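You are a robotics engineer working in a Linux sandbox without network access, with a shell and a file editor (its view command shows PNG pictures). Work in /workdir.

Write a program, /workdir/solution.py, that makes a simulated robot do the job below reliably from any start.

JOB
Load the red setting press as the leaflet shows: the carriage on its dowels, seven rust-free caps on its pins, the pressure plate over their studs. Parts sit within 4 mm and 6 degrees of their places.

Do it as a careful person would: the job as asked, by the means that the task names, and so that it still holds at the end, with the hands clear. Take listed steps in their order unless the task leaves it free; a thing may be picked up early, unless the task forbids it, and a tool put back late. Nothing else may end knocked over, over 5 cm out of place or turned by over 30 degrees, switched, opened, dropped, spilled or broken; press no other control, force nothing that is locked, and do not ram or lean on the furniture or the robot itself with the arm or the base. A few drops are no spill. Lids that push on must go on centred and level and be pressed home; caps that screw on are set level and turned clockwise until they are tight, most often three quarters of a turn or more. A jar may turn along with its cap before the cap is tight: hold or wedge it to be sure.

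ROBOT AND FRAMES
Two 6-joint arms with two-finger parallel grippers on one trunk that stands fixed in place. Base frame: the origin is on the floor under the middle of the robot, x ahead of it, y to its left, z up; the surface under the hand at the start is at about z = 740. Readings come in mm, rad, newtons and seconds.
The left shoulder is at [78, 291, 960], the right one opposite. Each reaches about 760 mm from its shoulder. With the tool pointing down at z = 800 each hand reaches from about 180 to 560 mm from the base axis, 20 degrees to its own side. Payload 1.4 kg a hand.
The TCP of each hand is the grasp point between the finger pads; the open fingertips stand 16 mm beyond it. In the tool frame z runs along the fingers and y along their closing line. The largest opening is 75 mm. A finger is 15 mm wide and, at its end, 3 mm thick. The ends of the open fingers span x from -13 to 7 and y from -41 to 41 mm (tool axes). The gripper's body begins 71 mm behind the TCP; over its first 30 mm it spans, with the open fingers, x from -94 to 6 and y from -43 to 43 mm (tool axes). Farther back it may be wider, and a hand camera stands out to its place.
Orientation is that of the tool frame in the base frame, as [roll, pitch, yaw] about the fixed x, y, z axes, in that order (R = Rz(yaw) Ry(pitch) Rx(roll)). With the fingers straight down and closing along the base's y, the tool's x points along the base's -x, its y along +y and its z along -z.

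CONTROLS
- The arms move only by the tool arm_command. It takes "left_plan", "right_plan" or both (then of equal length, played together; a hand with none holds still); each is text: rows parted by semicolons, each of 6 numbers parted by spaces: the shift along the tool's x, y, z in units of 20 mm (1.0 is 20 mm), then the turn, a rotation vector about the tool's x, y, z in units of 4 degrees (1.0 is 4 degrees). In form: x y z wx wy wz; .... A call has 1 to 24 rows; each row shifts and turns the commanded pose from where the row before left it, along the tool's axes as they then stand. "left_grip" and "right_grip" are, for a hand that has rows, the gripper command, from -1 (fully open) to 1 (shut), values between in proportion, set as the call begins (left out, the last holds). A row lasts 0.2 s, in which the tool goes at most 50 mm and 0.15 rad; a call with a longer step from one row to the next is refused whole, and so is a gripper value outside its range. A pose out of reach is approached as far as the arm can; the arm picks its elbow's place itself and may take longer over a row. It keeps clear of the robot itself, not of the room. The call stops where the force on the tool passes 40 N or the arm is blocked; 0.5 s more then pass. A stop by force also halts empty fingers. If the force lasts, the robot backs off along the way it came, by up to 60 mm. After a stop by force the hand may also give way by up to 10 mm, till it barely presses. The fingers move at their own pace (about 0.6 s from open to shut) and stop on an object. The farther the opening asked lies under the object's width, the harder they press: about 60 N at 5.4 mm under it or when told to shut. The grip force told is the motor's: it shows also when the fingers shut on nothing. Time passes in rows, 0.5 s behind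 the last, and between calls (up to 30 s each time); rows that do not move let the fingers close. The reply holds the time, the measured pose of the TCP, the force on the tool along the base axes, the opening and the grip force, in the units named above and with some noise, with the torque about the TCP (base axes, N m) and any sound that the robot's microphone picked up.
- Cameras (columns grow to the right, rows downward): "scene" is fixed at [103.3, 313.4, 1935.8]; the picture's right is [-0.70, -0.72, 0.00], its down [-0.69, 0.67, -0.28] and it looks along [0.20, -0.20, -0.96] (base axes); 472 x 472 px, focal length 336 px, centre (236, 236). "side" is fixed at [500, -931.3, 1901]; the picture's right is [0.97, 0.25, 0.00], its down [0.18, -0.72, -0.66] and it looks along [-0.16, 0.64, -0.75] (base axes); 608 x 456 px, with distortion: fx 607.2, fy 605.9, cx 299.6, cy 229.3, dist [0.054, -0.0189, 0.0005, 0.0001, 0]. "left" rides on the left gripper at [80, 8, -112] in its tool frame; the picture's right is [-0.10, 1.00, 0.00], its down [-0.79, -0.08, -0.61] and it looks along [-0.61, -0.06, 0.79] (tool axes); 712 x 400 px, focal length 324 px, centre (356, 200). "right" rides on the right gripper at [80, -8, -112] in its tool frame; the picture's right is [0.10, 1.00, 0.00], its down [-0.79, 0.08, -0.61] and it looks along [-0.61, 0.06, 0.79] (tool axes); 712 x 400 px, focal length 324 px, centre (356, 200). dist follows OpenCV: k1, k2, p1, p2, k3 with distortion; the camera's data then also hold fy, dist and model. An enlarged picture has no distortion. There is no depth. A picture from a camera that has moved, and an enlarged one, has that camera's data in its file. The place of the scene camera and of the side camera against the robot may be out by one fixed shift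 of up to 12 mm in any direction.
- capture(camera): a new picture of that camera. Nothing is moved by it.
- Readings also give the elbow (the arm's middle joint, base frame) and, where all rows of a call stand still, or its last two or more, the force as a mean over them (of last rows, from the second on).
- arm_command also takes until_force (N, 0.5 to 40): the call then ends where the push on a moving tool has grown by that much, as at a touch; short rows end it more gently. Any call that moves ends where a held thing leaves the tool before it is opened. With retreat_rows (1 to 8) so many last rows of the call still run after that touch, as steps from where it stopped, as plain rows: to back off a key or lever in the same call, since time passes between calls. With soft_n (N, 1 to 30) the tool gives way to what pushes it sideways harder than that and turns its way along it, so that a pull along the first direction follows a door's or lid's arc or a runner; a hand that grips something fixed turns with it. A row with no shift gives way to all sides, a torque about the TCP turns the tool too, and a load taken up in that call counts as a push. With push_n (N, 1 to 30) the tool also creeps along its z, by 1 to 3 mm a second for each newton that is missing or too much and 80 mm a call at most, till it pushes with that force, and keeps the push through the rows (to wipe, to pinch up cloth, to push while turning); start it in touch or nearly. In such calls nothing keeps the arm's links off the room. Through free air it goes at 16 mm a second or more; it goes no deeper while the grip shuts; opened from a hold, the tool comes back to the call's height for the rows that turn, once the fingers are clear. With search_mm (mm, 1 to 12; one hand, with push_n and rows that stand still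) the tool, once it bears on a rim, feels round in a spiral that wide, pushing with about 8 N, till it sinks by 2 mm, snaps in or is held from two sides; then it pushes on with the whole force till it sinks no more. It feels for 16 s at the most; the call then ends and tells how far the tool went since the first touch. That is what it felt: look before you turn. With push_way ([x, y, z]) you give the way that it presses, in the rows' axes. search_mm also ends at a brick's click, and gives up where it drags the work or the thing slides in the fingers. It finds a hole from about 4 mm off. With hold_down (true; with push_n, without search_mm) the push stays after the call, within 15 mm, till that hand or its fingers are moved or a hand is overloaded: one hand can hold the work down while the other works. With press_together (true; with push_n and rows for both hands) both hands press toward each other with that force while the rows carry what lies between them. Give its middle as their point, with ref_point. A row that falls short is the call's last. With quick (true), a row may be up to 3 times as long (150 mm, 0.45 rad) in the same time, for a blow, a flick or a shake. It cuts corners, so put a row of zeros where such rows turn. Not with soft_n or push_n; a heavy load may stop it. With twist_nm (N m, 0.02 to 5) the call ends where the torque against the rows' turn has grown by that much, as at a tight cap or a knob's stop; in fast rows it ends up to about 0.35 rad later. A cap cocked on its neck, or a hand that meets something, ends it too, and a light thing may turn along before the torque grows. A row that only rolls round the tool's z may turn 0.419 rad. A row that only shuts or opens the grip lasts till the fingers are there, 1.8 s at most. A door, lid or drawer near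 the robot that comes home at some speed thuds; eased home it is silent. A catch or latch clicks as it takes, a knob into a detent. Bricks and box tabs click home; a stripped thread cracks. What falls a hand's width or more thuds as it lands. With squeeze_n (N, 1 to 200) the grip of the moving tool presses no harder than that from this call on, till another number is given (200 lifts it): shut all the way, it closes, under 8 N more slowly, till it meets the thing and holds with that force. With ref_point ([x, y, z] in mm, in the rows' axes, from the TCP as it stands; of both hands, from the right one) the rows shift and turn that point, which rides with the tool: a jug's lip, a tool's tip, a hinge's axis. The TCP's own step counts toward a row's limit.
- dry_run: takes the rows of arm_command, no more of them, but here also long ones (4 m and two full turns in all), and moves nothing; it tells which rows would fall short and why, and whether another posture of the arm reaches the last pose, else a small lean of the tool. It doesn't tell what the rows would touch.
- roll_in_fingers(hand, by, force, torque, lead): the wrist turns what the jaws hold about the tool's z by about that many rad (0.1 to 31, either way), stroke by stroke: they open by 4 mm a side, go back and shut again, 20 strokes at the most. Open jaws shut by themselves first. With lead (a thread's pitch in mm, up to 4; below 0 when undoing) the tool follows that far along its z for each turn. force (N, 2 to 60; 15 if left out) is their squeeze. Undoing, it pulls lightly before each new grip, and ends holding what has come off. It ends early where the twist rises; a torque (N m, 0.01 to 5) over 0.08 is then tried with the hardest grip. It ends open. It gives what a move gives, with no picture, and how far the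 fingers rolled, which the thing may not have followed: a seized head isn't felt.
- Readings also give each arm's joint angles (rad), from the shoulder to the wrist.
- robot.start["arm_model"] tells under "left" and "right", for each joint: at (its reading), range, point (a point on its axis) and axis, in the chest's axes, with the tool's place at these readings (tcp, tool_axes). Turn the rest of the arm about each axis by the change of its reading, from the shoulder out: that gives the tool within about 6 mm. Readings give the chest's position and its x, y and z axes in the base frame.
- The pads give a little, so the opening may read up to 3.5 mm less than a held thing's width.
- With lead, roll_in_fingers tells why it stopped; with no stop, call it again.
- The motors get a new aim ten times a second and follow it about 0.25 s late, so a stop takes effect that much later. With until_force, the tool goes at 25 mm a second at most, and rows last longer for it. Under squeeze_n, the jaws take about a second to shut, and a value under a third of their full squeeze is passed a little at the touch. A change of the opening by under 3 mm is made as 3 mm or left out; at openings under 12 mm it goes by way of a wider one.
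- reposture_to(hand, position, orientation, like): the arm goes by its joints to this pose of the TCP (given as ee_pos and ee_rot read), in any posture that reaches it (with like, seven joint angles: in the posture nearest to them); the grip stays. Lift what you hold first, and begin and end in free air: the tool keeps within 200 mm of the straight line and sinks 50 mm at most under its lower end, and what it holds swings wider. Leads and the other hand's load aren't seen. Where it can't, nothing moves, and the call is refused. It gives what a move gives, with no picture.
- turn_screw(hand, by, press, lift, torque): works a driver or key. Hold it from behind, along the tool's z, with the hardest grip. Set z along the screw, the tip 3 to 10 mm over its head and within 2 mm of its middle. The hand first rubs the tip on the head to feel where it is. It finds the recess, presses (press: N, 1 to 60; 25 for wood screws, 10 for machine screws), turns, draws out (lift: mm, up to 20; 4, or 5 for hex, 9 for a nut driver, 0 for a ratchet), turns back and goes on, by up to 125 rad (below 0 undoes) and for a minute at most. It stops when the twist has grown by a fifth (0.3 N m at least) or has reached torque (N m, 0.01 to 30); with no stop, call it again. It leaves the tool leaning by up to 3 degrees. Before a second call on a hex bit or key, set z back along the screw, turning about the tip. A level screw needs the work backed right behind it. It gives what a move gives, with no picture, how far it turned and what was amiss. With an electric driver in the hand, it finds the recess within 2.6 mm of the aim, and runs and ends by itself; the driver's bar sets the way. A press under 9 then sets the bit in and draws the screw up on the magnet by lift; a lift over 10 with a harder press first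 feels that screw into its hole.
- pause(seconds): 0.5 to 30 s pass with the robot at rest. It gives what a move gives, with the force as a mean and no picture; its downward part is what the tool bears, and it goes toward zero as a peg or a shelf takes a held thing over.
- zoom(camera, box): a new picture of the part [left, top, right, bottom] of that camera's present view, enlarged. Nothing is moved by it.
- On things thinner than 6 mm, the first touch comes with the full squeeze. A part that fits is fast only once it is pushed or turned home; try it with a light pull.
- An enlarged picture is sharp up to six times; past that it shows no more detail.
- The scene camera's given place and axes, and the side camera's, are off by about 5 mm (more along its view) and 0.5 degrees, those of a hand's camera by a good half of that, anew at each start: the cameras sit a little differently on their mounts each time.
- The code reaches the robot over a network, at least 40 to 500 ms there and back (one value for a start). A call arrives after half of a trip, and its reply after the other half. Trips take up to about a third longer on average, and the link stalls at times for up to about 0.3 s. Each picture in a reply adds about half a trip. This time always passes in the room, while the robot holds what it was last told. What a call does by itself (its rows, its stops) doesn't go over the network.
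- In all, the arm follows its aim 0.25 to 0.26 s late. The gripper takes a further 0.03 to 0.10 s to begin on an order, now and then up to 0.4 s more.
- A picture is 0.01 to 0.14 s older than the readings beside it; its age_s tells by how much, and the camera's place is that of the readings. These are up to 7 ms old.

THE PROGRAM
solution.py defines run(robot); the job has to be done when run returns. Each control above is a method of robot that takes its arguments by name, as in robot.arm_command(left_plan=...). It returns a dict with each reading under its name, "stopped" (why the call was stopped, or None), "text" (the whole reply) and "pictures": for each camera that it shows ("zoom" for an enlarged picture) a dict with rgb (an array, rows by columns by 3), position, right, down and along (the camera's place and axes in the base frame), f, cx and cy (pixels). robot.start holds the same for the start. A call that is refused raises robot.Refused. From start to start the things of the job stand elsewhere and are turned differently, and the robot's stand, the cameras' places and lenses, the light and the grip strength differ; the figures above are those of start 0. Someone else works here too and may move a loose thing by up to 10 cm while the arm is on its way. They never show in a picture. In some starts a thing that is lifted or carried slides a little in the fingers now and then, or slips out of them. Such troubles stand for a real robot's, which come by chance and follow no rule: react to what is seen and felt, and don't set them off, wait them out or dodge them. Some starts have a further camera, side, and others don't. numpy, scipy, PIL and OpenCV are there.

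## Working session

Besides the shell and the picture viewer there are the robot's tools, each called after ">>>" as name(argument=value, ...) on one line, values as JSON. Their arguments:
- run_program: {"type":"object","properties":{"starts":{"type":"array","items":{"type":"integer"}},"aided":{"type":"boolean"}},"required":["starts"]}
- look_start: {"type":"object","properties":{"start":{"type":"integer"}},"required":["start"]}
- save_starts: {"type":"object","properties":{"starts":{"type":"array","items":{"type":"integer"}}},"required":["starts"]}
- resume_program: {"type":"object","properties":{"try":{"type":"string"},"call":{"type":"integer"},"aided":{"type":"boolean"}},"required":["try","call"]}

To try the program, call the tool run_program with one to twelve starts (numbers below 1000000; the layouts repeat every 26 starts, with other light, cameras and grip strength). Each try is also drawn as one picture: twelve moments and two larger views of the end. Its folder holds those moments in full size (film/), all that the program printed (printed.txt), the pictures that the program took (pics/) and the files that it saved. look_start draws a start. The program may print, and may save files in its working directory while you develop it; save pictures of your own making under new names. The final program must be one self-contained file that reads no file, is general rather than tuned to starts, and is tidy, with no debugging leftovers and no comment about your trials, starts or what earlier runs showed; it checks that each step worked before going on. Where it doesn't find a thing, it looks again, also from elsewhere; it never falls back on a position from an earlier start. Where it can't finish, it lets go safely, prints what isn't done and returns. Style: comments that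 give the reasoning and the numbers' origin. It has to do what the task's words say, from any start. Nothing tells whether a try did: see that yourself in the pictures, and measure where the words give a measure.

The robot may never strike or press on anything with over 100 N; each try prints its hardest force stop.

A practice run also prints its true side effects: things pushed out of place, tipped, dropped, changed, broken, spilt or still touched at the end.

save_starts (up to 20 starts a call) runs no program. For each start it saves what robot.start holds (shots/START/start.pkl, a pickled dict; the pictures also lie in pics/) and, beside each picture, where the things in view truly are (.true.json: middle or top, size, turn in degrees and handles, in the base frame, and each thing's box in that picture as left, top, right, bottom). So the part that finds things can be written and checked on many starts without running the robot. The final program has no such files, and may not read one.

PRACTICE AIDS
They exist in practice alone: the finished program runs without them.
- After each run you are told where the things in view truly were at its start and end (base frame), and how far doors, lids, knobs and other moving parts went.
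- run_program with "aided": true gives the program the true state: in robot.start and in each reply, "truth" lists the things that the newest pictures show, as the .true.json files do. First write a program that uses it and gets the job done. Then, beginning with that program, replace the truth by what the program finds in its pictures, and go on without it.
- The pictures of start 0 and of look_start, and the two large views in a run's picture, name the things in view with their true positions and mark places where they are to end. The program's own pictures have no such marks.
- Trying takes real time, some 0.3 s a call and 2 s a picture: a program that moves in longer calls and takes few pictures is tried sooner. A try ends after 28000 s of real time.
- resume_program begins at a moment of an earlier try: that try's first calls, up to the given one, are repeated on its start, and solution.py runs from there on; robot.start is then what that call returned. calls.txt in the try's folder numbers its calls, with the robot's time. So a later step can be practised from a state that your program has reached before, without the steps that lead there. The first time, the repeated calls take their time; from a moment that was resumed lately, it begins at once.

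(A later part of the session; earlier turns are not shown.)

```bash
cd /workdir && cat src/f_arm.py src/g_plan.py
```

```text
# ======================================================================================
# An arm.  Its readings are out by a few degrees in each joint; the belief holds that error as a
# lasting part and a small part (play, sag) that is forgotten as the arm moves.
# ======================================================================================
JOINT_ERROR = np.array([1.3, 1.3, 1.3, 3.0, 3.0, 3.5]) * DEG
PLAY = np.r_[np.array([0.15, 0.2, 0.2, 0.3, 0.3, 0.3]) * DEG, 0.6, 0.6, 0.6]
OPEN = 75.0


class Trouble(Exception):
    """A step did not go as planned; the job looks again and tries anew."""


class Arm:
    def __init__(self, robot, hand, belief):
        self.robot, self.hand, self.belief = robot, hand, belief
        self.error, self.q, self.load = np.zeros(15), None, None
        belief.add(self, np.r_[JOINT_ERROR, PLAY])
        self.note(robot.start)
        self.mount = inv(self.read()) @ camera_pose(robot.start["pictures"][hand])
        self.camera = Frame(belief, self.mount, sigma(3, 3, 0.3, 0.3), self)
        self.fingers = Frame(belief, np.eye(4), sigma(0.2, 0.2, 0.1, 0.1), self)

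    def note(self, reply):
        self.gap, self.force = reply[self.hand + "_finger_gap"], np.array(reply[self.hand + "_force"])
        self.reads(pose(reply[self.hand + "_ee_pos"],
                        Rotation.from_euler("xyz", reply[self.hand + "_ee_rot"]).as_matrix()))

    def reads(self, T):
        q = inverse(self.hand, T)
        if self.q is not None:
            self.loosen(math.exp(-np.linalg.norm(q - self.q) / 0.7))
        self.q = q

    def loosen(self, keep):
        self.belief.forget(self.index[6:], PLAY, keep)
        self.error[6:] *= keep

    def shift(self, d):
        self.error = self.error + d

    def read(self):
        return forward(self.hand, self.q)[0]

    def joints(self):
        return self.q + self.error[:6] + self.error[6:12]

    def tool(self):
        """Where the tool truly is, as far as is known."""
        return shifted(forward(self.hand, self.joints())[0], self.error[12:])

    def twists(self):
        _, points, axes = forward(self.hand, self.joints())
        J = np.zeros((6, len(self.belief.P)))
        J[:, self.index] = np.hstack([np.hstack([np.cross(points, axes), axes]).T] * 2 + [np.eye(6, 3)])
        return J

    def readings_for(self, T):
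        """The joint readings at which the tool truly is at T."""
        return inverse(self.hand, shifted(T, -self.error[12:])) - self.error[:6] - self.error[6:12]

    def command(self, rows, **options):
        plan = "; ".join(" ".join(f"{v:.4f}" for v in row) for row in rows)
        try:
            reply = self.robot.arm_command(**{self.hand + "_plan": plan}, **options)
        except self.robot.Refused as refusal:
            raise Trouble(f"a move was refused ({refusal})") from refusal
        self.note(reply)
        return reply["stopped"]

    def follow(self, path, pace=30.0, **options):
        """Goes through the true poses of path at pace mm a row; returns why it was stopped, if it was."""
        goals = [forward(self.hand, self.readings_for(T))[0] for T in path]
        while goals:
            # Each call starts from the reading, so that errors do not add up.
            at, rows = self.read(), []
            while goals and len(rows) < 22:
                d = offset(at, goals[0])
                n = math.ceil(max(np.linalg.norm(d[:3]) / pace, np.linalg.norm(d[3:]) / 0.13, 0.5))
                step = nudge(at, d / n)
                X, at = inv(at) @ step, step
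                rows.append(np.r_[X[:3, 3] / 20, turn_vector(X[:3, :3]) / (4 * DEG)])
                if n == 1:
                    goals.pop(0)
            stopped = self.command(rows + [np.zeros(6)] * (0 if goals else 2), **options)
            if stopped:
                return stopped
        return None

    def go(self, T, within=1.0, pace=15.0, **options):
        """Goes straight to T, to within so many mm sideways and about twice that in height.  Each move
        comes to rest some 0.6 mm off by chance, so small misses are only half made up for."""
        for _ in range(10):
            d = offset(self.tool(), T)
            miss = max(np.linalg.norm(d[:2]), abs(d[2]) / 1.8, np.linalg.norm(d[3:]) / (0.7 * DEG))
            if miss < within:
                break
            stopped = self.follow([nudge(self.tool(), d * (1.0 if miss > 2.0 else 0.6))], pace, **options)
            if stopped:
                return stopped
        return None

    def wait(self, **options):
        return self.command([np.zeros(6)] * 5, **options)

    def open(self, gap):
        self.wait(**{self.hand + "_grip": 1 - gap / (OPEN / 2)})

    def picture(self):
        data = self.robot.capture(camera=self.hand)["pictures"][self.hand]
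        self.reads(camera_pose(data) @ inv(self.mount))
        return Picture(data, self.camera)


def hand_balls(gap):
    """The gripper as balls (x, y, z, radius) in the tool frame; points where it has to get into gaps."""
    balls = []
    for z in (16, 11, 5, -2, -11, -20, -30, -41, -52, -64):
        x0, t = (np.interp(-z, -FINGER[:, 0], FINGER[:, i]) for i in (1, 2))
        xs = np.linspace(x0, 6, 2 + int((6 - x0) / (7 if z > -25 else 16)))
        balls += [(x, k * (gap / 2 + y), z, 0) for x in xs for y in (0, t) for k in (-1, 1)]
    balls += [(x, y, -77, 14) for x in np.linspace(-82, -6, 5) for y in (-31, -10, 10, 31)]            # body
    balls += [(x, y, z, 1) for x in np.linspace(-94, 6, 6) for y in (-43, 43) for z in (-64, -90)]
    balls += [(-44, 0, z, 32) for z in (-105, -125, -145)]                                             # housing
    return np.array(balls + [(87, 0, -118, 25), (50, 0, -118, 14), (20, 0, -118, 14)])                 # camera


def link_balls(hand, q):
    """Forearm, wrist and their motors as balls in the base frame, about 5 mm fatter than they are."""
    _, (_, _, elbow, wrist, knuckle, _), axes = forward(hand, q)
    centres = [elbow + s * (wrist - elbow) for s in np.linspace(0, 1, 7)]
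    centres += [(wrist + knuckle) / 2, knuckle, knuckle + 22 * axes[4], knuckle + 44 * axes[4]]
    return np.c_[centres, [55] + [48] * 6 + [46, 39, 39, 39]]


def thing_balls(shape):
    points = np.vstack([solid.points for solid in shape.solids] + [shape.points[::4]])
    return np.c_[points, np.zeros(len(points))]


# ======================================================================================
# Planning: how much room a pose has, free ways between poses, and holds.
# ======================================================================================
AMPLE, TIGHT = 30.0, 1.0        # more clearance than the one makes no difference, less than the other will not do
LOOSE_TOP = TRAY_FLOOR + CAP_TOP


class Room:
    """Obstacles, given as (shape, pose)."""

    def __init__(self, obstacles):
        self.groups = []
        for shape, T in obstacles:
            boxes = [apply(T, solid.points) for solid in shape.solids]
            self.groups.append((inv(T), shape.solids, np.min([b.min(0) for b in boxes], 0),
                                np.max([b.max(0) for b in boxes], 0)))

    def clearance(self, balls):
        """The least distance from the obstacles for each set of balls (sets x balls x 4)."""
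        return self.each(balls[..., :3].reshape(-1, 3), balls[..., 3].ravel()).reshape(balls.shape[:2]).min(1)

    def each(self, P, r=0.0):
        least, r = np.full(len(P), AMPLE), r + np.zeros(len(P))
        close = lambda Q, reach, low, high: np.flatnonzero(
            (np.abs(Q - (low + high) / 2) < (high - low) / 2 + reach[:, None] + AMPLE).all(1))
        for back, solids, low, high in self.groups:
            i = close(P, r, low, high)
            local, reach = apply(back, P[i]), r[i]
            for solid in solids if len(i) else ():
                j = close(local, reach, solid.low, solid.high)
                least[i[j]] = np.minimum(least[i[j]], solid.distance(local[j]) - reach[j])
        return least


def placed(poses, balls):
    poses = np.asarray(poses)
    P = balls[:, :3] @ poses[:, :3, :3].transpose(0, 2, 1) + poses[:, None, :3, 3]
    return np.concatenate([P, np.broadcast_to(balls[:, 3:], (*P.shape[:2], 1))], 2)


def slack(arm, T):
    """How far (rad) the joints are from their stops, and from a straight or a tightly folded elbow."""
    q = arm.readings_for(T)
    return min((q - JOINT_LOW).min(), (JOINT_HIGH - q).min(), q[2] - FOREARM_BEND - 0.2, 2.65 - q[2])


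def clearance(arm, room, poses, balls):
    """For each tool pose, the room that the arm has with these balls on its tool."""
    links = np.array([link_balls(arm.hand, inverse(arm.hand, T)) for T in poses])
    return room.clearance(np.concatenate([placed(poses, balls), links], 1))


def polar(arm, T):
    v = T[:3, 3] - ARM_BASE[arm.hand]
    azimuth = math.atan2(v[1], v[0])
    return np.array([azimuth, math.hypot(v[0], v[1]), T[2, 3]]), rot_z(-azimuth) @ T[:3, :3]


def from_polar(arm, c, R):
    x, y, _ = ARM_BASE[arm.hand]
    return pose((x + c[1] * math.cos(c[0]), y + c[1] * math.sin(c[0]), c[2]), rot_z(c[0]) @ R)


def sweep(arm, A, B):
    """Poses from A to B, 25 mm or 0.1 rad apart, on an arc about the arm's base."""
    (a, Ra), (b, Rb) = polar(arm, A), polar(arm, B)
    swing, spin = abs(b[0] - a[0]), turn_vector(Rb @ Ra.T)
    length = math.hypot(swing * max(a[1], b[1]), *(b - a)[1:])
    n = math.ceil(max(length / 25, (np.linalg.norm(spin) + swing) / 0.1, 0.5))
    return [from_polar(arm, a + s * (b - a), turn(s * spin) @ Ra) for s in np.arange(1, n + 1) / n]


def find_way(arm, room, balls, A, B, margin=14.0):
    """Poses from A to B that keep the margin (less near an end that has less itself), or None.
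    Two trees grow from the ends toward random poses till they meet; then corners are cut."""
    ends = np.array([A[:3, 3], B[:3, 3]])
    tight = clearance(arm, room, [A, B], balls) - 1.5
    stiff = min(0.03, slack(arm, A) - 0.02, slack(arm, B) - 0.02)

    def leg(start, end):
        """The free part of the sweep, and whether that is all of it."""
        poses = sweep(arm, start, end)
        away = np.linalg.norm(np.array(poses)[:, None, :3, 3] - ends, axis=2)
        free = clearance(arm, room, poses, balls) >= np.minimum(margin, (tight + 0.1 * away).min(1))
        n = np.argmin(np.r_[free & [slack(arm, T) >= stiff for T in poses], False])
        return poses[:n], n == len(poses)

    def grow(tree, T):
        """A tree is a list of ways from its root; the one that ends nearest to T is carried on toward it."""
        way = min(tree, key=lambda w: np.linalg.norm(offset(w[-1], T) * (1, 1, 1, 150, 150, 150)))
        poses, whole = leg(way[-1], T)
        tree += [way + poses[:n] for n in {len(poses) // 2, len(poses)} if n]
        return way + poses, whole

    (a, Ra), (b, Rb) = polar(arm, A), polar(arm, B)
    random, trees, T = np.random.default_rng(0), ([[A]], [[B]]), B
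    for n in range(600):
        out, _ = grow(trees[n % 2], T)
        back, met = grow(trees[1 - n % 2], out[-1])
        if met:
            way = (out + back[-2::-1])[::1 - 2 * (n % 2)]
            for _ in range(min(25, 5 * n)):
                i, j = sorted(random.integers(len(way), size=2))
                poses, whole = leg(way[i], way[j])
                if whole and len(poses) < j - i:
                    way[i + 1:j + 1] = poses
            return way[1:]
        s = random.choice([0, 1, random.random()])
        R = Ra if random.random() > s else Rb
        R = rot_z(random.random() * math.atan2(R[0, 1], R[1, 1]) + random.normal(0, 0.15)) @ R
        if not arm.load and random.random() < 0.4:
            R = R @ turn([0, random.uniform(-0.6, 0.6), 0])
        T = from_polar(arm, a + s * (b - a) + random.random() * random.uniform((-0.4, -260, -40), (0.4, 100, 220)), R)
    return None


# A cap is held by its stud, the carriage by its centre pin, the plate by its knob.  For each: the width
# there, the opening to come in with, and the heights over its underside that the fingertips may reach to.
GRIPS = {"cap": (2 * STUD_RADIUS, 24.0, [CAP_SHOULDER + 1.5]), "carriage": (27.4, 39.0, [17.0, 25.0]),
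         "plate": (29.6, 44.0, [15.0, 24.0])}
PINCH = np.array([-1.0, 0.0, 10.0])       # a line through this point crosses the fingertip fully at any tilt
TILTS, HEADINGS = np.arange(-45, 71, 5) * DEG, np.arange(36) * 10 * DEG


def hold_pose(floor, tilt, heading):
    """The tool's pose in the frame of the thing that it holds."""
    R = tool_axes(heading, tilt)
    lowest = min((R @ (np.array([x, 0, FINGER[0, 0]]) - PINCH))[2] for x in (6, FINGER[0, 1]))
    return pose((floor - lowest) * UP - R @ PINCH, R)


def crowding(room):
    """A cost for having only so many mm of room: 1 at 8 mm, 8 at 2 mm, too much under TIGHT."""
    return np.where(room < TIGHT, np.inf, np.exp((8 - np.maximum(room, 0)) / 2.9))


class Holds:
    """All the holds of one kind of thing, as an array by height, tilt and heading."""

    def __init__(self, kind):
        self.width, self.opening, floors = GRIPS[kind]
        self.floor = floors[0]
        self.size = (len(floors), len(TILTS), len(HEADINGS))
        self.poses = np.array([hold_pose(f, t, h) for f in floors for t in TILTS for h in HEADINGS])
        self.balls = hand_balls(self.opening)
        # The thing itself counts only where it is not to be gripped: the carriage's outer pins.
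        pins = Shape(1)
        pins.solids = [s for s in SHAPES[kind].solids if np.linalg.norm(s.middle[:2]) > 30]
        own = crowding(Room([(pins, np.eye(4))] if pins.solids else []).clearance(placed(self.poses, self.balls)))
        # The deepest grip is the firmest, and a moderate tilt shows the camera the most.
        self.cost = (own.reshape(self.size) + 1.5 * np.arange(len(floors))[:, None, None]
                     + ((TILTS[:, None] - 20 * DEG) / (25 * DEG)) ** 2)

    def gripped(self, gap):
        """The pads give by up to 3.5 mm, and the stud has a groove."""
        return -5.5 < gap - self.width < 2.5

    def at(self, arm, room, T, lift):
        """What each hold costs where the thing stands at T and is to go straight up or down by lift."""
        cost, poses = np.full(len(self.poses), np.inf), T @ self.poses
        if np.linalg.norm(T[:2, 3] - ARM_BASE[arm.hand][:2]) > 760:
            return cost.reshape(self.size)
        ease = np.array([slack(arm, P) for P in poses])
        i = np.flatnonzero(ease > 0.02)
        ease[i] = np.minimum(ease[i], [slack(arm, shifted(P, lift * UP)) for P in poses[i]])
        least = np.full(len(poses), AMPLE)
        for rise in np.linspace(0, lift, 3):
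            i = np.flatnonzero((ease > 0.02) & (least >= TIGHT))
            if len(i):
                least[i] = np.minimum(least[i], clearance(arm, room, [shifted(P, rise * UP) for P in poses[i]],
                                                          self.balls))
        i = np.flatnonzero(ease > 0.02)
        cost[i] = crowding(least[i]) + 4 * np.exp(-ease[i] / 0.15)
        return cost.reshape(self.size)


HOLDS = {kind: Holds(kind) for kind in GRIPS}
SYMMETRY = {"cap": 36, "plate": 6, "carriage": 1}       # how many of the 36 headings' turns leave it the same


def any_turn(cost, kind):
    """The costs of holds at a place where the thing may be set down in any of its equal turns."""
    n = SYMMETRY[kind]
    return np.min([np.roll(cost, k * 36 // n, 2) for k in range(n)], 0)


HOOK = hand_balls(0)[hand_balls(0)[:, 2] < -10]       # the shut gripper, less the tips that go into a hole


def best_hook(arm, room, plate):
    """The roomiest tool pose with the lowest corner of the shut fingertips in a hole of the plate, and its room.
    That corner goes to 1.5 mm over the table, which leaves 5 mm of the hole's wall to pull on."""
    poses, tip = [], np.array(box_points((FINGER[0, 1], 6), (-3, 3), (16,)))
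    azimuth, holes = polar(arm, plate)[0][0], apply(plate, np.c_[PINS[1:], np.full(6, 1.5)])
    for swing, tilt, roll in itertools.product(range(-60, 61, 5), range(20, 56, 2), range(-30, 31, 10)):
        R = tool_axes(azimuth + swing * DEG, tilt * DEG) @ rot_z(roll * DEG)
        corner = min(tip @ R.T, key=lambda p: p[2])
        poses += [T for T in (pose(hole - corner, R) for hole in holes) if slack(arm, T) > 0.05]
    free = [c for i in range(0, len(poses), 500) for c in clearance(arm, room, poses[i:i + 500], HOOK)]
    return max(zip(free, poses), key=lambda option: option[0], default=(-np.inf, None))


def slides(arm, room, plate, hook):
    """Straight pulls from a hook that keep arm and plate clear: the tool's last pose, and the plate's."""
    for way in ring_points((0, 0), [(1, 0)], 24):
        middle = plate[:3, 3]
        for length in range(10, 181, 10):
            T = shifted(hook, length * way)
            tip = np.r_[apply(T, (0, 0, 16))[:2], middle[2]]
            if (tip - middle) @ way < 15:
                break                                    # that would be a push, which goes astray
            middle = tip + 50 * unit(middle - tip)       # the plate trails behind its hole
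            rim = ring_points(middle, [(68 + 6, middle[2] + 10)])
            if (slack(arm, T) < 0.03 or clearance(arm, room, [T], HOOK)[0] < 0 or room.each(rim).min() < 0
                    or room.each(rim - 20 * UP).max() > 0):
                break
            if length % 30 == 0:
                yield T, pose(middle, plate[:3, :3])
```

```bash
cd /workdir && cat src/h_world.py
```

```text
# ======================================================================================
# The world: what is known of the things, and how it is brought up to date from pictures.
# ======================================================================================
def turned(degrees, T=np.eye(4)):
    return [flat(0, 0, 0, a * DEG) @ T for a in degrees]


# For each kind, largest first: how many there are, the least half width, and the search's step and stances.
KINDS = {"tray": (1, 68.0, 8.0, turned(range(0, 180, 6))), "carriage": (1, 68.0, 6.0, turned(np.arange(0, 60, 7.5))),
         "plate": (1, 68.0, 6.0, turned(range(0, 60, 10))), "cap": (8, CAP_RADIUS, 3.0, turned([0]))}
FALLEN = turned(range(0, 360, 12), pose((-30, 0, CAP_RADIUS), turn([0, 90 * DEG, 0])))       # a cap on its side
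# A right fit has 0.65 to 0.9 of its outline on edges (bright caps on the grey table least), a wrong one under 0.5.
ABSENT, MATCH, LIKELY, SURE = 0.5, 0.56, 0.62, 0.73


class Thing(Frame):
    def __init__(self, belief, kind, T):
        super().__init__(belief, T, np.zeros(6))
        self.kind, self.shape, self.balls = kind, SHAPES[kind], thing_balls(SHAPES[kind])
        self.seated = self.missed = False
        self.score, self.votes, self.tried = 0.0, {}, []        # its best fit, its colours, holds that failed

    def points(self):
        return apply(self.world(), self.balls[:, :3])

    def middle(self):
        points = self.points()
        return (points.min(0) + points.max(0)) / 2

    def colour(self):
        return max(self.votes, key=self.votes.get, default=None)

    def spread(self, shift, yaw, height=0.4, lean=0.1):
        """Standard deviations for a thing that rests on something level; a standing cap has no yaw."""
        return sigma(shift, height, lean, 0 if self.kind == "cap" and lean_of(self.world()) < 0.8 else yaw)

    def doubt(self, spread):
        self.belief.P[self.index, self.index] += np.square(spread)


def cap_colour(picture, X, blockers):
    """The colour of a cap's side, and how many pixels' worth of it shows."""
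    profile = [(18.6, 18), (18.6, 28), (18.6, 38), (18.6, 48), (17.3, 55), (13.5, 60.6)]
    P = ring_points((0, 0), profile, 24)
    normals = unit(P - np.minimum(P[:, 2:], 47) * UP) @ X[:3, :3].T
    Q = apply(X, P)
    Q = Q[((unit(Q) * normals).sum(1) < -0.3) & picture.shows(Q) & unhidden(Q, blockers)]
    if len(Q) < 8:
        return None, 0
    u = picture.pixels(Q).astype(int)
    r, g, b = np.median(picture.image[u[:, 1], u[:, 0]], 0) + 1
    # Blue to green is about 1.85 for blue, 1.05 for bright and 0.8 for olive caps; red to green is 1.65 for rust.
    colour = "blue" if b > 1.4 * g else "rusty" if r > 1.3 * g else "olive" if b / g + g / 400 < 1.1 else "bright"
    return colour, len(Q) * picture.f / X[2, 3]


class World:
    def __init__(self, robot):
        self.robot, self.belief, self.things, self.press = robot, Belief(), [], None
        self.lost = []                                                # where loose things have vanished from
        self.arms = [Arm(robot, hand, self.belief) for hand in HANDS]
        self.probe = Frame(self.belief, np.eye(4), np.zeros(6))       # stands in for a thing that is sought
        self.cameras = {name: Frame(self.belief, camera_pose(data), sigma(9, 12, 0.6, 0.6))
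                        for name, data in robot.start["pictures"].items() if name not in HANDS}

    def capture(self, name):
        return Picture(self.robot.capture(camera=name)["pictures"][name], self.cameras[name])

    def zoom(self, name, point, span):
        """An enlarged picture of a fixed camera, about span mm high, round a point."""
        data, camera = self.robot.start["pictures"][name], self.cameras[name]
        Q, size = apply(inv(camera.world()), point), np.array(data["rgb"].shape[1::-1])
        half = size / 2 * np.clip(span * data["f"] / Q[2] / size[1], 0.1, 1)
        middle = np.clip((data["cx"], data["cy"]) + data["f"] * Q[:2] / Q[2], half, size - half)
        box = [int(v) for v in np.r_[middle - half, middle + half]]
        return Picture(self.robot.zoom(camera=name, box=box)["pictures"]["zoom"], camera)

    def blockers(self, C, but=None):
        """All that may hide something from a camera at the pose C; the two grippers come last."""
        view = inv(C)
        found = [(t.shape, view @ t.world(), 1.0) for t in self.things if t is not but]
        found += [(SHAPES["bench"], view @ self.press.world(), -2.0), (SHAPES["trunk"], view, 0.0)]
        return found + [(gripper_shape(round(arm.gap)), view @ arm.tool(), 2.5) for arm in self.arms]

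    def try_at(self, picture, kind, T, spread, blockers):
        self.probe.put(T, spread)
        return fit(picture, SHAPES[kind], *self.belief.predict(picture.camera, self.probe), blockers)

    def add(self, kind, T, picture, outline, blockers):
        """A new thing that rests as T does, but at the place and yaw of an outline."""
        d = offset(T, picture.camera.world() @ outline.X)
        thing = Thing(self.belief, kind, nudge(T, d * (1, 1, 0, 0, 0, 1)))
        thing.doubt(sigma(30, 0, 0, 10) if kind == "press" else thing.spread(20, 10))
        self.accept(picture, thing, outline, blockers)
        self.things.append(thing)
        return thing

    def find_press(self, whole, name=None):
        """The press is the largest red thing whose edges fit; name is that of a camera that can enlarge it."""
        r, g, b = whole.image.transpose(2, 0, 1)
        red = (r > 1.3 * np.maximum(g, b) + 10) & (g - b < 0.25 * (r - g))        # pale red too, but no orange
        red = cv2.morphologyEx(red.astype(np.uint8), cv2.MORPH_CLOSE, np.ones((5, 5)))
        _, _, stats, middles = cv2.connectedComponentsWithStats(red)
        C, steps = whole.camera.world(), np.arange(-120, 121, 6.0)
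        for i in 1 + np.argsort(-stats[1:, cv2.CC_STAT_AREA])[:3]:
            # The red's middle lies about 130 mm behind the press's origin, and as high over it.
            ray = C[:3, :3] @ np.r_[(middles[i] - whole.centre) / whole.f, 1]
            point = C[:3, 3] + ray * (TABLE + 130 - C[2, 3]) / min(ray[2], -0.2)
            picture = self.zoom(name, point, 800) if name else whole
            around, guesses = np.array([(point[0] + x, point[1] + y, TABLE) for x in steps for y in steps]), []
            for stance in turned(range(-90, 91, 5)):       # it opens toward the robot
                guesses += scan(picture, SHAPES["press"], around - 130 * stance[:3, 0], 6, [stance], 1)
            fits = [(self.try_at(picture, "press", T, sigma(6, 1, 0.2, 2.5), []), T)
                    for _, T in sorted(guesses, key=lambda guess: -guess[0])[:4]]
            best, T = max(fits, key=lambda f: f[0].score if f[0] else 0, default=(None, None))
            if best and best.score > LIKELY and best.share > 0.25:
                self.press = self.add("press", T, picture, best, [])
                return True
        return False

    def table(self, step):
        """A grid over the table's top, less what the leaflet and the bench's other things cover."""
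        grid = np.stack(np.meshgrid(np.arange(-222, 400, step), np.arange(-540, 645, step), [0.0]), -1).reshape(-1, 3)
        return apply(self.press.world(), grid[Room([(SHAPES["bench"], np.eye(4))]).each(grid + 10 * UP) > 9])

    def free(self, kind, places):
        """Those places (raised to the tray's floor for a cap in it) where the known things leave this kind room."""
        places, others = places.copy(), []
        for thing in self.things:
            if {thing.kind, kind} != {"tray", "cap"}:
                others += [] if thing.arm else [(thing.shape, thing.world())]
            elif kind == "cap":
                inside = (np.abs(apply(inv(thing.world()), places)[:, :2]) < TRAY_HALF).all(1)
                places[inside, 2] = TABLE + TRAY_FLOOR
        return places[Room(others).each(places + 4 * UP, 0.6 * KINDS[kind][1]) > 0]

    def tiles(self, name, places, span=430.0):
        """Enlarged pictures of a fixed camera that together show all these places."""
        view = inv(self.cameras[name].world())
        Q = apply(view, places)
        u, step = Q[:, :2] / Q[:, 2:], 0.68 * span / np.median(Q[:, 2])
        count = np.ceil(np.ptp(u, axis=0) / step + 1e-6)
        cell = np.minimum((u - u.min(0)) / (np.ptp(u, axis=0) + 1e-6) * count, count - 1).astype(int)
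        for c in np.unique(cell, axis=0):
            mine = (cell == c).all(1)
            middle = np.r_[(u[mine].min(0) + u[mine].max(0)) / 2, 1] * Q[mine, 2].mean()
            yield self.zoom(name, apply(inv(view), middle) + 25 * UP, span)

    def accept(self, picture, thing, outline, blockers):
        self.belief.measure(picture.camera, thing, outline)
        thing.score, thing.missed = max(thing.score, outline.score), False
        if thing.kind == "cap":
            colour, weight = cap_colour(picture, outline.X, blockers)
            if colour:
                thing.votes[colour] = thing.votes.get(colour, 0) + weight

    def match(self, picture, thing, blockers):
        """A known thing's best outline, and the spread by which it must have moved to be there (or None).
        The wide search is for what may have slid in the fingers, or come to rest askew on its seat."""
        X, known = self.belief.predict(picture.camera, thing)
        if thing is self.press:
            return fit(picture, thing.shape, X, known, blockers), None
        axes = np.kron(np.eye(2), (inv(thing.arm.tool()) @ picture.camera.world() if thing.arm
                                   else picture.camera.world())[:3, :3])
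        within = lambda spread: fit(picture, thing.shape, X, known + axes.T @ np.diag(spread ** 2) @ axes, blockers)
        moved = sigma(2, 2, 2, 2) if thing.arm else thing.spread(3, 2)
        best = within(moved / 2)
        if best and best.score < 0.9 * thing.score and (thing.arm or thing.seated and best.score < MATCH):
            wide = sigma(7, 7, 7, 7) if thing.arm else thing.spread(3, 3, 6, 5)
            other = within(wide)
            if other and other.score > best.score + 0.1:
                best, moved = other, wide
        d = offset(X, best.X) if best else np.zeros(6)
        return best, moved if d @ np.linalg.solve(known, d) > 20 else None

    def observe(self, picture):
        """Measures the known things in a picture and returns the outlines of those that were seen.
        A loose thing that should have shown plainly, but does not, is forgotten."""
        seen, camera = {}, picture.camera
        # What the hand holds comes first as it hides the rest, then the large things, which tell the camera's pose.
        for thing in sorted(self.things, key=lambda t: (not t.arm, -len(t.shape.points))):
            if thing.kind == "tray" and camera.arm:
                continue        # from close by, its ribs pass for its rim
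            blockers = self.blockers(camera.world(), thing)
            outline, moved = self.match(picture, thing, blockers)
            if outline and outline.score > MATCH and outline.surprise < 30 and outline.share > 0.12:
                if moved is not None:
                    thing.doubt(moved)
                self.accept(picture, thing, outline, blockers)
                seen[thing] = outline
            elif outline and outline.score < ABSENT and outline.share > 0.5:
                thing.missed = True
                if not (thing is self.press or thing.seated or thing.arm):
                    self.forget(thing)
        return seen

    def forget(self, thing):
        self.things.remove(thing)
        self.lost.append((thing.kind, np.r_[thing.middle()[:2], TABLE]))

    def lacks(self, kind):
        return sum(t.kind == kind and t.score > LIKELY for t in self.things) < KINDS[kind][0]

    def discover(self, picture, kind, fallen=False):
        """Adds the things of a kind that a picture shows and that are not known yet."""
        count, _, step, stances = KINDS[kind]
        step, stances = (4.0, FALLEN) if fallen else (step, stances)
        C, places, found = picture.camera.world(), self.table(step), []
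        Q = apply(inv(C), places)
        places = self.free(kind, places[picture.shows(Q, 0) & (Q[:, 2] < (480 if picture.camera.arm else np.inf))])
        if kind == "cap":
            places = places[unhidden(apply(inv(C), places + (25 if fallen else 55) * UP), self.blockers(C))]
        for _, T in scan(picture, SHAPES[kind], places, step, stances, 2 + count):
            blockers = self.blockers(picture.camera.world())
            spread = sigma(step, 1, 0.2, 6 if fallen else 0 if kind == "cap" else 3)
            # The carriage's pins look the same every 60 degrees; only its rim tells how it is turned.
            fits = [(self.try_at(picture, kind, T @ Z, spread, blockers), T @ Z)
                    for Z in turned(range(0, 360, 60) if kind == "carriage" else [0])]
            best, T = max(fits, key=lambda f: f[0].score if f[0] else 0)
            if best and best.score > (LIKELY if kind == "cap" and not fallen else SURE) and best.share > 0.55:
                place = apply(picture.camera.world() @ best.X, 30 * fallen * UP)
                if len(self.free(kind, np.array([[*place[:2], TABLE]]))):
                    found.append(self.add(kind, T, picture, best, blockers))
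                    if count == 1:
                        break
        return found

    def seek(self, pictures, wanted=None):
        """Seeks the kinds that are not all known.  Wanted caps are always sought, also on their sides."""
        for kind in KINDS:
            for picture in pictures:
                if (self.lacks(kind) or kind == wanted == "cap") and not (kind == "tray" and picture.camera.arm):
                    self.discover(picture, kind)
        for picture in pictures if wanted == "cap" else ():
            if self.lacks("cap"):
                self.discover(picture, "cap", fallen=True)

    def survey(self, name, wanted=None):
        """Looks over the whole table with a fixed camera."""
        self.observe(self.zoom(name, self.press.middle(), 600))
        pictures = list(self.tiles(name, self.table(20.0)))
        for picture in pictures:
            self.observe(picture)
        self.seek(pictures, wanted)

    def room(self, arm, but=None, cover=False):
        """The obstacles for an arm; with cover, also all the room that a loose thing could have been moved to."""
        extra, k = Shape(1), -np.sign(ARM_BASE[arm.hand][1])
        extra.block(box_points((-350, 125), (k * 235, k * 700), (870, 1300)))        # the other arm, parked
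        obstacles = [(t.shape, t.world()) for t in self.things if t is not but and not t.arm]
        if cover:
            extra.block(apply(self.press.world(), box_points((-228, 468), (-548, 652), (0, LOOSE_TOP))))
        return Room(obstacles + [(SHAPES["bench"], self.press.world()), (SHAPES["trunk"], np.eye(4)),
                                 (extra, np.eye(4))])
```

```bash
cd /workdir && cat src/i_job.py
```

```text
# ======================================================================================
# Getting about and looking round.
# ======================================================================================
PARKED = 135 * DEG        # swung back this far, an arm neither hides the table nor is in the other's way


class Scout:
    def __init__(self, robot):
        self.world, self.active, self.calibrated = World(robot), None, []

    def balls(self, arm):
        balls = hand_balls(arm.gap)
        return np.vstack([balls, placed([arm.load.T], arm.load.balls)[0]]) if arm.load else balls

    def approach(self, arm, T, **options):
        stopped = arm.go(T, **options)
        if stopped:
            raise Trouble(f"the hand was stopped ({stopped})")

    def rise(self, arm, by):
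        self.approach(arm, shifted(arm.tool(), by * UP), within=3.0)

    def travel(self, arm, T):
        """Goes to T above all loose things, since any of them may have been moved meanwhile."""
        balls = placed([arm.tool()], self.balls(arm))[0]
        low = TABLE + LOOSE_TOP + 10 - (balls[:, 2] - balls[:, 3]).min()
        if low > 5:
            self.rise(arm, low)
        way = find_way(arm, self.world.room(arm, cover=True), self.balls(arm), arm.tool(), T)
        if way is None:
            raise Trouble("there is no free way")
        stopped = arm.follow(way, pace=30.0)
        if stopped:
            raise Trouble(f"the arm was stopped on its way ({stopped})")
        self.approach(arm, T, within=2.0)

    def drawn_in(self, arm, azimuth=None):
        """So high and so near to its base, the hand can swing all round; without an azimuth it is parked."""
        azimuth = PARKED * np.sign(ARM_BASE[arm.hand][1]) if azimuth is None else azimuth
        return from_polar(arm, (azimuth, 240, 1000), tool_axes(0, 10 * DEG))

    def swing(self, arm, azimuth=None):
        first = self.drawn_in(arm, polar(arm, arm.tool())[0][0])
        stopped = arm.follow(sweep(arm, arm.tool(), first) + sweep(arm, first, self.drawn_in(arm, azimuth)), pace=40.0)
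        if stopped:
            raise Trouble(f"the arm was stopped on its way ({stopped})")

    def begin(self):
        """Clears the fixed cameras' view, then finds the press and what stands round it."""
        world = self.world
        for arm in world.arms:
            self.swing(arm)
        if not any(world.find_press(world.capture(name), name) for name in world.cameras):
            for arm in world.arms:
                for azimuth in (-45, 0, 45):
                    if not world.press:
                        self.swing(arm, azimuth * DEG)
                        world.find_press(arm.picture())
                self.swing(arm)
        if not world.press:
            raise Trouble("the press is not to be seen")
        for name in world.cameras:
            if any(world.lacks(kind) for kind in KINDS):
                world.survey(name)

    def use(self, arm):
        """Only one arm is out at a time."""
        if self.active and self.active is not arm:
            self.travel(self.active, self.drawn_in(self.active))
        self.active = arm
        if arm and arm not in self.calibrated:
            self.calibrate(arm)

    def calibrate(self, arm):
        """The fingers tell where the camera sits on the hand, and the press tells the joints' errors."""
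        belief, press, sightings = self.world.belief, self.world.press, 0
        azimuth = polar(arm, press.world())[0][0]
        for radius, swing, tilt in ((290, 0, 25), (330, 0.25, 5), (260, -0.15, 15), (310, 0.1, 35)):
            swing *= np.sign(azimuth)
            self.travel(arm, from_polar(arm, (azimuth - swing, radius, 1000), tool_axes(2 * swing, tilt * DEG)))
            picture = arm.picture()
            outline = fit(picture, gripper_shape(round(arm.gap, 1)), *belief.predict(arm.camera, arm.fingers), [])
            if outline and outline.score > MATCH:
                belief.measure(arm.camera, arm.fingers, outline)
            sightings += press in self.world.observe(picture)
            if sightings == 2:
                self.calibrated.append(arm)
                return
        raise Trouble(f"the {arm.hand} hand's camera does not show the press")

    def look(self, arm, wanted=None):
        """Measures what the hand's camera shows, and keeps an eye out for what is missing."""
        picture = arm.picture()
        seen = self.world.observe(picture)
        self.world.seek([picture], wanted)
        return seen

    def viewpoints(self, arm, points, but=None):
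        """Free tool poses from which the hand's camera sees the points, best first."""
        middle, poses, costs = points.mean(0), [], []
        azimuth = polar(arm, pose(middle))[0][0]
        for distance, tilt, swing in itertools.product((210, 250, 300, 370, 450), range(-25, 51, 15),
                                                       range(-100, 101, 20)):
            R = tool_axes(azimuth + swing * DEG, tilt * DEG)
            # 22 degrees ahead of the tool's z lies the part of the picture that the fingers leave free.
            sight = R @ (-math.sin(22 * DEG), 0, math.cos(22 * DEG))
            T = pose(middle - distance * sight - R @ arm.camera.T[:3, 3], R)
            if slack(arm, T) > 0.1:
                poses.append(T)
                costs.append(distance / 100 + abs(swing) / 80 + abs(tilt - 15) / 40)
        if not poses:
            return []
        room, ranked = clearance(arm, self.world.room(arm, cover=True), poses, self.balls(arm)), []
        for T, cost, free in zip(poses, costs, room):
            if free > 14:
                C = T @ arm.camera.T
                shown = unhidden(apply(inv(C), points), self.world.blockers(C, but)[:-2]).mean()
                ranked.append((cost + 6 * (1 - shown), T))
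        return [T for _, T in sorted(ranked, key=lambda r: r[0])]

    def inspect(self, arm, thing):
        """Has a hand's camera measure a thing from close by, from up to three sides."""
        self.use(arm)
        views = self.viewpoints(arm, thing.points()[::5], thing)
        for _ in range(3):
            if not views or thing not in self.world.things:
                break
            self.travel(arm, views[0])
            if thing in self.look(arm):
                return True
            views = [T for T in views if np.linalg.norm((T @ arm.camera.T - arm.camera.world())[:3, 3]) > 90]
        return False

    def find(self, kind, colour):
        """The loose things of a kind and colour.  If none is known, the hand looks where one has vanished,
        then the fixed cameras look again, then the hands go over the table, first where the scene camera
        cannot see."""
        world = self.world
        known = lambda: [t for t in world.things if t.kind == kind and t.colour() == colour and not t.seated]
        for place in [place for lost, place in world.lost[::-1] if lost == kind][:2]:
            if self.active and not known():
                for T in self.viewpoints(self.active, place + ring_points((0, 0), [(90, 30)]))[:1]:
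                    self.travel(self.active, T)
                    self.look(self.active, kind)
        for name in world.cameras:
            if not known():
                self.use(None)
                world.survey(name, kind)
        places = world.free(kind, world.table(25.0)) + 30 * UP
        C = world.cameras["scene"].world()
        reach = np.array([np.linalg.norm(places[:, :2] - base[:2], axis=1) for base in ARM_BASE.values()])
        urgency = 1000 * ~unhidden(apply(inv(C), places), world.blockers(C)) - reach.min(0)
        left = reach.min(0) < 800
        while not known() and left.any():
            i = np.flatnonzero(left)[urgency[left].argmax()]
            arm, apart = world.arms[reach[:, i].argmin()], np.linalg.norm(places - places[i], axis=1)
            views = self.viewpoints(arm, places[left & (apart < 90)])
            left &= apart > (30 if views else 90)
            if views:
                self.use(arm)
                self.travel(arm, views[0])
                self.look(arm, kind)
                C = arm.camera.world()
                Q = apply(inv(C), places)
                left &= ~(unhidden(Q, world.blockers(C)) & (np.abs(Q[:, :2]) < Q[:, 2:] * (0.85, 0.45)).all(1)
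                          & (Q[:, 2] < 400))
        return known()


# ======================================================================================
# The job.
# ======================================================================================
LIFT = 100.0        # takes a thing's underside over all loose things
TOUCH = 15.0        # N; a push that grows by this much on the way down is more than the joints' friction


class Seat:
    """Where a thing is to go: a pose on another thing, how far above it their parts begin to overlap,
    and from how high it has to come straight down."""

    def __init__(self, base, T, depth=0.0, lift=LIFT):
        self.base, self.T, self.depth, self.lift, self.thing = base, T, depth, lift, None

    def world(self):
        return self.base.world() @ self.T

    def holds(self, thing):
        """The job allows 4 mm and 6 degrees; a quarter of that is left for the error of measuring."""
        X = inv(self.world()) @ thing.world()
        yaw = 0 if thing.kind == "cap" else wrap(yaw_of(X), 2 * math.pi / SYMMETRY[thing.kind])
        return (np.linalg.norm(X[:2, 3]) < 3 and abs(X[2, 3]) < 3
                and max(lean_of(X), abs(yaw)) < 4.5 * DEG)


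class Job(Scout):
    # ---------------------------------------------------------------- planning a transfer
    def plan(self, thing, seat):
        """The cost, the arm and the hold to take a thing with, and where to: its seat, or a free spot
        from which another hold or the other arm gets it there."""
        holds, arms = HOLDS[thing.kind], self.world.arms
        rooms = [self.world.room(arm, thing) for arm in arms]
        costs = lambda T, lift: [holds.at(arm, room, T, lift) for arm, room in zip(arms, rooms)]
        take = np.array(costs(thing.world(), LIFT)) + holds.cost
        for arm, T in thing.tried:
            # A hold that has failed, and those within 25 degrees of it, give way to others.
            alike = np.einsum("nij,ij->n", (thing.world() @ holds.poses)[:, :3, :3], T[:3, :3]) > 1 + 2 * math.cos(25 * DEG)
            take[arms.index(arm)] += 6 * alike.reshape(holds.size)
        leave = np.array([any_turn(cost, thing.kind) for cost in costs(seat.world(), seat.lift)])
        total, goal = take + leave, seat
        if total.min() > 14 and np.isfinite(take).any():
            for spot in self.spots(thing):
                there = np.array(costs(spot.world(), LIFT))
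                for k in range(36 // SYMMETRY[thing.kind]):
                    rolled = np.roll(there, -k, 3)
                    both = (take + np.array([any_turn(cost, thing.kind) for cost in rolled])
                            + (rolled + holds.cost + leave).min() + 5)
                    if both.min() < total.min():
                        total, goal = both, Seat(spot.base, spot.T @ flat(0, 0, 0, HEADINGS[k]))
        i, j = divmod(int(total.argmin()), len(holds.poses))
        return total.min(), arms[i], holds.poses[j], goal

    def spots(self, thing):
        """Free spots on the table, well apart: within easy reach of both arms, or of one, far and near."""
        world, half = self.world, KINDS[thing.kind][1]
        places = world.table(15.0)
        others = Room([(t.shape, t.world()) for t in world.things if t is not thing and not t.arm]
                      + [(SHAPES["trunk"], flat(0, 0, -60))])
        depth = apply(inv(world.press.world()), places)[:, 0]
        places = places[(depth > -216 + half) & (depth < 180 - half) & (others.each(places + 4 * UP, half) > 22)]
        spots = []
        for arms, easy in [((0, 1), 380)] * 4 + [((i,), easy) for i in (0, 1) for easy in (260, 400, 520)]:
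            if len(places):
                reach = np.array([np.linalg.norm(places[:, :2] - ARM_BASE[HANDS[i]][:2], axis=1) for i in arms])
                best = places[np.abs(reach - easy).max(0).argmin()]
                spots.append(Seat(world.press, inv(world.press.world()) @ flat(*best)))
                places = places[np.linalg.norm(places - best, axis=1) > 60]
        return spots

    def best_turn(self, arm, seat, count):
        """The cost and the turn, of so many, that suit best for setting down the load as it is held now."""
        thing, room = arm.load, self.world.room(arm)
        balls, options = HOLDS[thing.kind].balls, []
        for Z in turned(np.arange(count) * 360 / count):
            poses = [shifted(seat.world() @ Z @ inv(thing.T), rise * UP) for rise in np.linspace(0, seat.lift, 3)]
            ease = min(slack(arm, T) for T in poses)
            if ease > 0:
                options.append((crowding(clearance(arm, room, poses, balls).min() + 1) + 4 * math.exp(-ease / 0.15), Z))
        return min(options, key=lambda option: option[0], default=(np.inf, None))

    # ---------------------------------------------------------------- taking
    def descend(self, arm, thing, hold, balls):
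        """Brings the tool to a pose in a thing's frame from above, aiming anew from each picture."""
        goal = lambda rise: shifted(thing.world() @ hold, rise * UP)
        there, tips = placed([goal(0)], balls)[0], apply(goal(0), (6, 0, 16))[2]
        over = thing.points()[:, 2].max() + 8 - tips
        entry = max(TABLE + LOOSE_TOP + 10 - (there[:, 2] - there[:, 3]).min(), over + 4)
        self.travel(arm, goal(entry))
        seen = False
        for rise in [entry] + [over] * bool(over < entry - 20) + [0.0]:
            if rise == 0 and not seen:
                raise Trouble(f"the {thing.kind} does not show before the fingers")
            self.approach(arm, goal(rise), within=2.0, until_force=TOUCH)
            seen |= thing in self.look(arm)
            if thing not in self.world.things:
                raise Trouble(f"the {thing.kind} is not where it was")
            if clearance(arm, self.world.room(arm, thing), [goal(0)], balls)[0] < -1:
                raise Trouble(f"something has come too near to the {thing.kind}")
            self.approach(arm, goal(rise), within=1.5 if rise else 1.0)

    def take(self, arm, thing, hold):
        holds = HOLDS[thing.kind]
        arm.open(holds.opening)
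        self.descend(arm, thing, hold, holds.balls)
        arm.open(0)
        if not holds.gripped(arm.gap):
            arm.open(min(OPEN, max(holds.opening, arm.gap + 9)))
            raise Trouble(f"the fingers did not close on the {thing.kind} as they should")
        T = inv(arm.tool()) @ thing.world()
        T[1, 3] -= (T[:3, 3] + holds.floor * T[:3, 2])[1]        # the fingers centre it
        thing.put(T, sigma(1.5, 1.5, 1.5, 1.5), arm)
        arm.load, thing.seated = thing, False
        arm.loosen(0.0)

    def check_load(self, arm):
        """Measures how the load sits in the fingers, where it may have slid."""
        thing = arm.load
        thing.doubt(sigma(0.3, 0.3, 0.3, 0.3))
        if not HOLDS[thing.kind].gripped(arm.gap):
            raise Trouble(f"the {thing.kind} has slipped out")
        if thing not in self.look(arm):
            raise Trouble(f"the {thing.kind} does not show in the fingers")

    def draw_near(self, plate):
        """A plate that no hold reaches is hooked by a hole and slid over the table to where one does."""
        world, holds = self.world, HOLDS["plate"]
        rooms = {arm: world.room(arm, plate) for arm in world.arms}
        arm = max(world.arms, key=lambda arm: best_hook(arm, rooms[arm], plate.world())[0])
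        if not self.inspect(arm, plate):
            raise Trouble("the plate is not where it was")
        rooms = {arm: world.room(arm, plate) for arm in world.arms}
        free, hook = best_hook(arm, rooms[arm], plate.world())
        pulls = list(slides(arm, rooms[arm], plate.world(), hook)) if free > 0 else []
        if not pulls:
            raise Trouble("the plate is out of reach")
        # The slide is not exact, so it goes to where there are many good holds.
        merits = [sum(np.exp(-(holds.at(a, rooms[a], P, LIFT) + holds.cost) / 5).sum() for a in rooms) for _, P in pulls]
        end, P = pulls[int(np.argmax(merits))]
        pull = (end - hook)[:3, 3]
        arm.open(0)
        self.descend(arm, plate, inv(plate.world()) @ hook, HOOK)
        plate.T = P
        world.forget(plate)
        arm.follow([shifted(arm.tool(), pull)], pace=5.0, until_force=25)
        arm.follow([shifted(arm.tool(), -5 * unit(pull))])       # off the hole's wall
        self.rise(arm, LIFT)

    # ---------------------------------------------------------------- setting down
    def lower(self, arm, seat, goal):
        """Lowers the load to 1.5 mm over its seat, aiming anew from each picture; False if it catches."""
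        for rise in [seat.depth + 6] + [10.0] * (seat.depth > 30) + [1.5]:
            if arm.go(goal(rise), within=2.0, until_force=TOUCH):
                return False
            for _ in range(3):
                self.check_load(arm)
                miss = offset(arm.tool(), goal(rise))
                if rise < seat.depth and np.linalg.norm(miss * (1, 1, 0.5, 40, 40, 40)) > 4:
                    return False        # it has been pushed round in the fingers
                # The dowels and the studs leave 2 mm of play; the pins' cones guide a cap.
                self.approach(arm, goal(rise), within=0.55 if seat.depth and rise < 30 else 1.5)
                if np.linalg.norm(miss[:2]) < 1.5:
                    break
        return True

    def set_down(self, arm, seat):
        thing = arm.load
        for attempt in range(3):
            cost, Z = self.best_turn(arm, seat, SYMMETRY[thing.kind])
            if not np.isfinite(cost):
                raise Trouble(f"the {thing.kind} cannot be set down there as it is held")
            goal = lambda rise: shifted(seat.world() @ Z @ inv(thing.T), rise * UP)
            self.travel(arm, goal(seat.lift))
            self.check_load(arm)
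            if np.linalg.norm(offset(arm.tool(), goal(seat.lift))[:3]) > 5 and attempt < 2:
                continue        # it has slid, so the hand's room has to be checked again
            if self.lower(arm, seat, goal):
                return self.release(arm, seat)
            if seat.depth and attempt:
                # Aiming by sight has failed before: feel for the way in, with a light push.
                arm.wait(push_n=8, search_mm=4, push_way=[float(v) for v in -arm.tool()[2, :3]])
            self.check_load(arm)
            if seat.holds(thing):
                return self.release(arm, seat)
            self.rise(arm, (goal(seat.lift) - arm.tool())[2, 3])
        raise Trouble(f"the {thing.kind} does not go onto its seat")

    def release(self, arm, seat):
        thing, T = arm.load, arm.load.world()
        arm.open(HOLDS[thing.kind].opening)
        thing.put(T if seat.depth else flat(*T[:2, 3], TABLE, yaw_of(T)), thing.spread(1.5, 1.5, 1.5, 1))
        arm.load, seat.thing, thing.seated, thing.tried = None, thing, seat.depth > 0, []
        arm.loosen(0.0)
        self.look(arm)
        self.rise(arm, thing.points()[:, 2].max() + 25 - apply(arm.tool(), (6, 0, 16))[2])

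    def let_go(self):
        """Empties the hand after a failed step.  What it still holds is stood on a free spot, by touch."""
        arm = self.active
        if not (arm and arm.load):
            return
        thing = arm.load
        arm.wait()
        if arm.gap < 5:
            self.world.forget(thing)
            arm.load = None
            return
        options = [(*self.best_turn(arm, spot, 36), spot) for spot in self.spots(thing)]
        cost, Z, spot = min(options, key=lambda option: option[0], default=(np.inf, None, None))
        if not np.isfinite(cost):
            raise Trouble(f"there is no spot to put the {thing.kind} down")
        goal = lambda rise: shifted(spot.world() @ Z @ inv(thing.T), rise * UP)
        self.travel(arm, goal(LIFT))
        self.look(arm)
        arm.follow([goal(-4)], pace=5.0, until_force=TOUCH)
        self.release(arm, spot)

    # ---------------------------------------------------------------- the steps
    def bring(self, things, seat):
        """Takes the handiest of these things to its seat, or a step nearer to it."""
        plans = [self.plan(thing, seat) for thing in things]
        i = int(np.argmin([plan[0] + 30 * max(0, SURE - thing.score) for plan, thing in zip(plans, things)]))
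        thing, colour, (cost, arm, _, _) = things[i], things[i].colour(), plans[i]
        if not np.isfinite(cost):
            arm = min(self.world.arms, key=lambda arm: polar(arm, thing.world())[0][1])
        if not self.inspect(arm, thing):
            if thing in self.world.things and not thing.seated:
                self.world.forget(thing)
            raise Trouble(f"the {thing.kind} is not where it was")
        if thing.colour() != colour:
            raise Trouble("from close by the cap has another colour")
        cost, arm, hold, goal = self.plan(thing, seat)
        if not np.isfinite(cost):
            if thing.kind != "plate" or thing.seated:
                raise Trouble(f"there is no hold for the {thing.kind}")
            return self.draw_near(thing)
        thing.tried.append((arm, thing.world() @ hold))
        self.use(arm)
        self.take(arm, thing, hold)
        seat.thing = None
        self.rise(arm, LIFT)
        self.check_load(arm)
        self.set_down(arm, goal)

    def fill(self, seat, kind, colour=None):
        """Puts a thing on a seat and sees that it sits there; whatever fails is looked at and tried anew."""
        reason = f"the {kind} does not sit right"
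        for _ in range(16):
            try:
                self.let_go()
                if seat.thing and not self.inspect(self.active, seat.thing):
                    self.world.forget(seat.thing)
                    seat.thing = None
                if seat.thing and seat.holds(seat.thing):
                    return
                things = [seat.thing] if seat.thing else self.find(kind, colour)
                if not things:
                    reason = f"no such {kind} is to be seen"
                    break
                self.bring(things, seat)
            except Trouble as trouble:
                reason = str(trouble)
        raise Trouble(reason)

    def load_press(self, todo):
        """The leaflet's steps in their order; each is struck off todo when it is done."""
        self.begin()
        bed = Seat(self.world.press, pose((0, 0, BED)), DOWEL_TOP - BED)
        self.fill(bed, "carriage")
        todo.pop(0)
        carriage, pins = bed.thing, {}
        for pin, colour in CAPS:
            # From 92 mm up, a cap passes over those that are seated.
            pins[pin] = Seat(carriage, pose((*PINS[pin], COLLAR)), PIN_TOP - COLLAR, 92.0)
            self.fill(pins[pin], "cap", colour)
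            todo.pop(0)
        for pin, colour in CAPS:
            if pins[pin].thing.missed or not pins[pin].holds(pins[pin].thing):
                self.fill(pins[pin], "cap", colour)
        # The caps have play on their pins, so the plate is aimed at their studs as they stand.
        ring = np.array(PINS[1:])
        studs = np.array([apply(inv(carriage.world()) @ pins[pin].thing.world(), CAP_TOP * UP) for pin in range(1, 7)])
        yaw = (ring[:, 0] * studs[:, 1] - ring[:, 1] * studs[:, 0]).sum() / (ring ** 2).sum()
        self.fill(Seat(carriage, flat(*studs.mean(0)[:2], COLLAR + CAP_SHOULDER, yaw), CAP_TOP - CAP_SHOULDER, 40.0),
                  "plate")
        todo.pop(0)


# The leaflet: blue in the middle, then olive on the front pin and every other one, then bright between them.
CAPS = [(0, "blue"), (1, "olive"), (5, "olive"), (3, "olive"), (6, "bright"), (2, "bright"), (4, "bright")]


def run(robot):
    job = Job(robot)
    todo = ["the carriage"] + [f"the {colour} cap of pin {pin}" for pin, colour in CAPS] + ["the pressure plate"]
    try:
        job.load_press(todo)
    except Trouble as trouble:
        print(f"Stopped: {trouble}. Not in place: {', '.join(todo)}.")
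    try:
        job.let_go()
        job.use(None)
    except Trouble as trouble:
        print(f"The {job.active.hand} hand is not parked: {trouble}.")
    if not todo:
        print("The press is loaded.")
```

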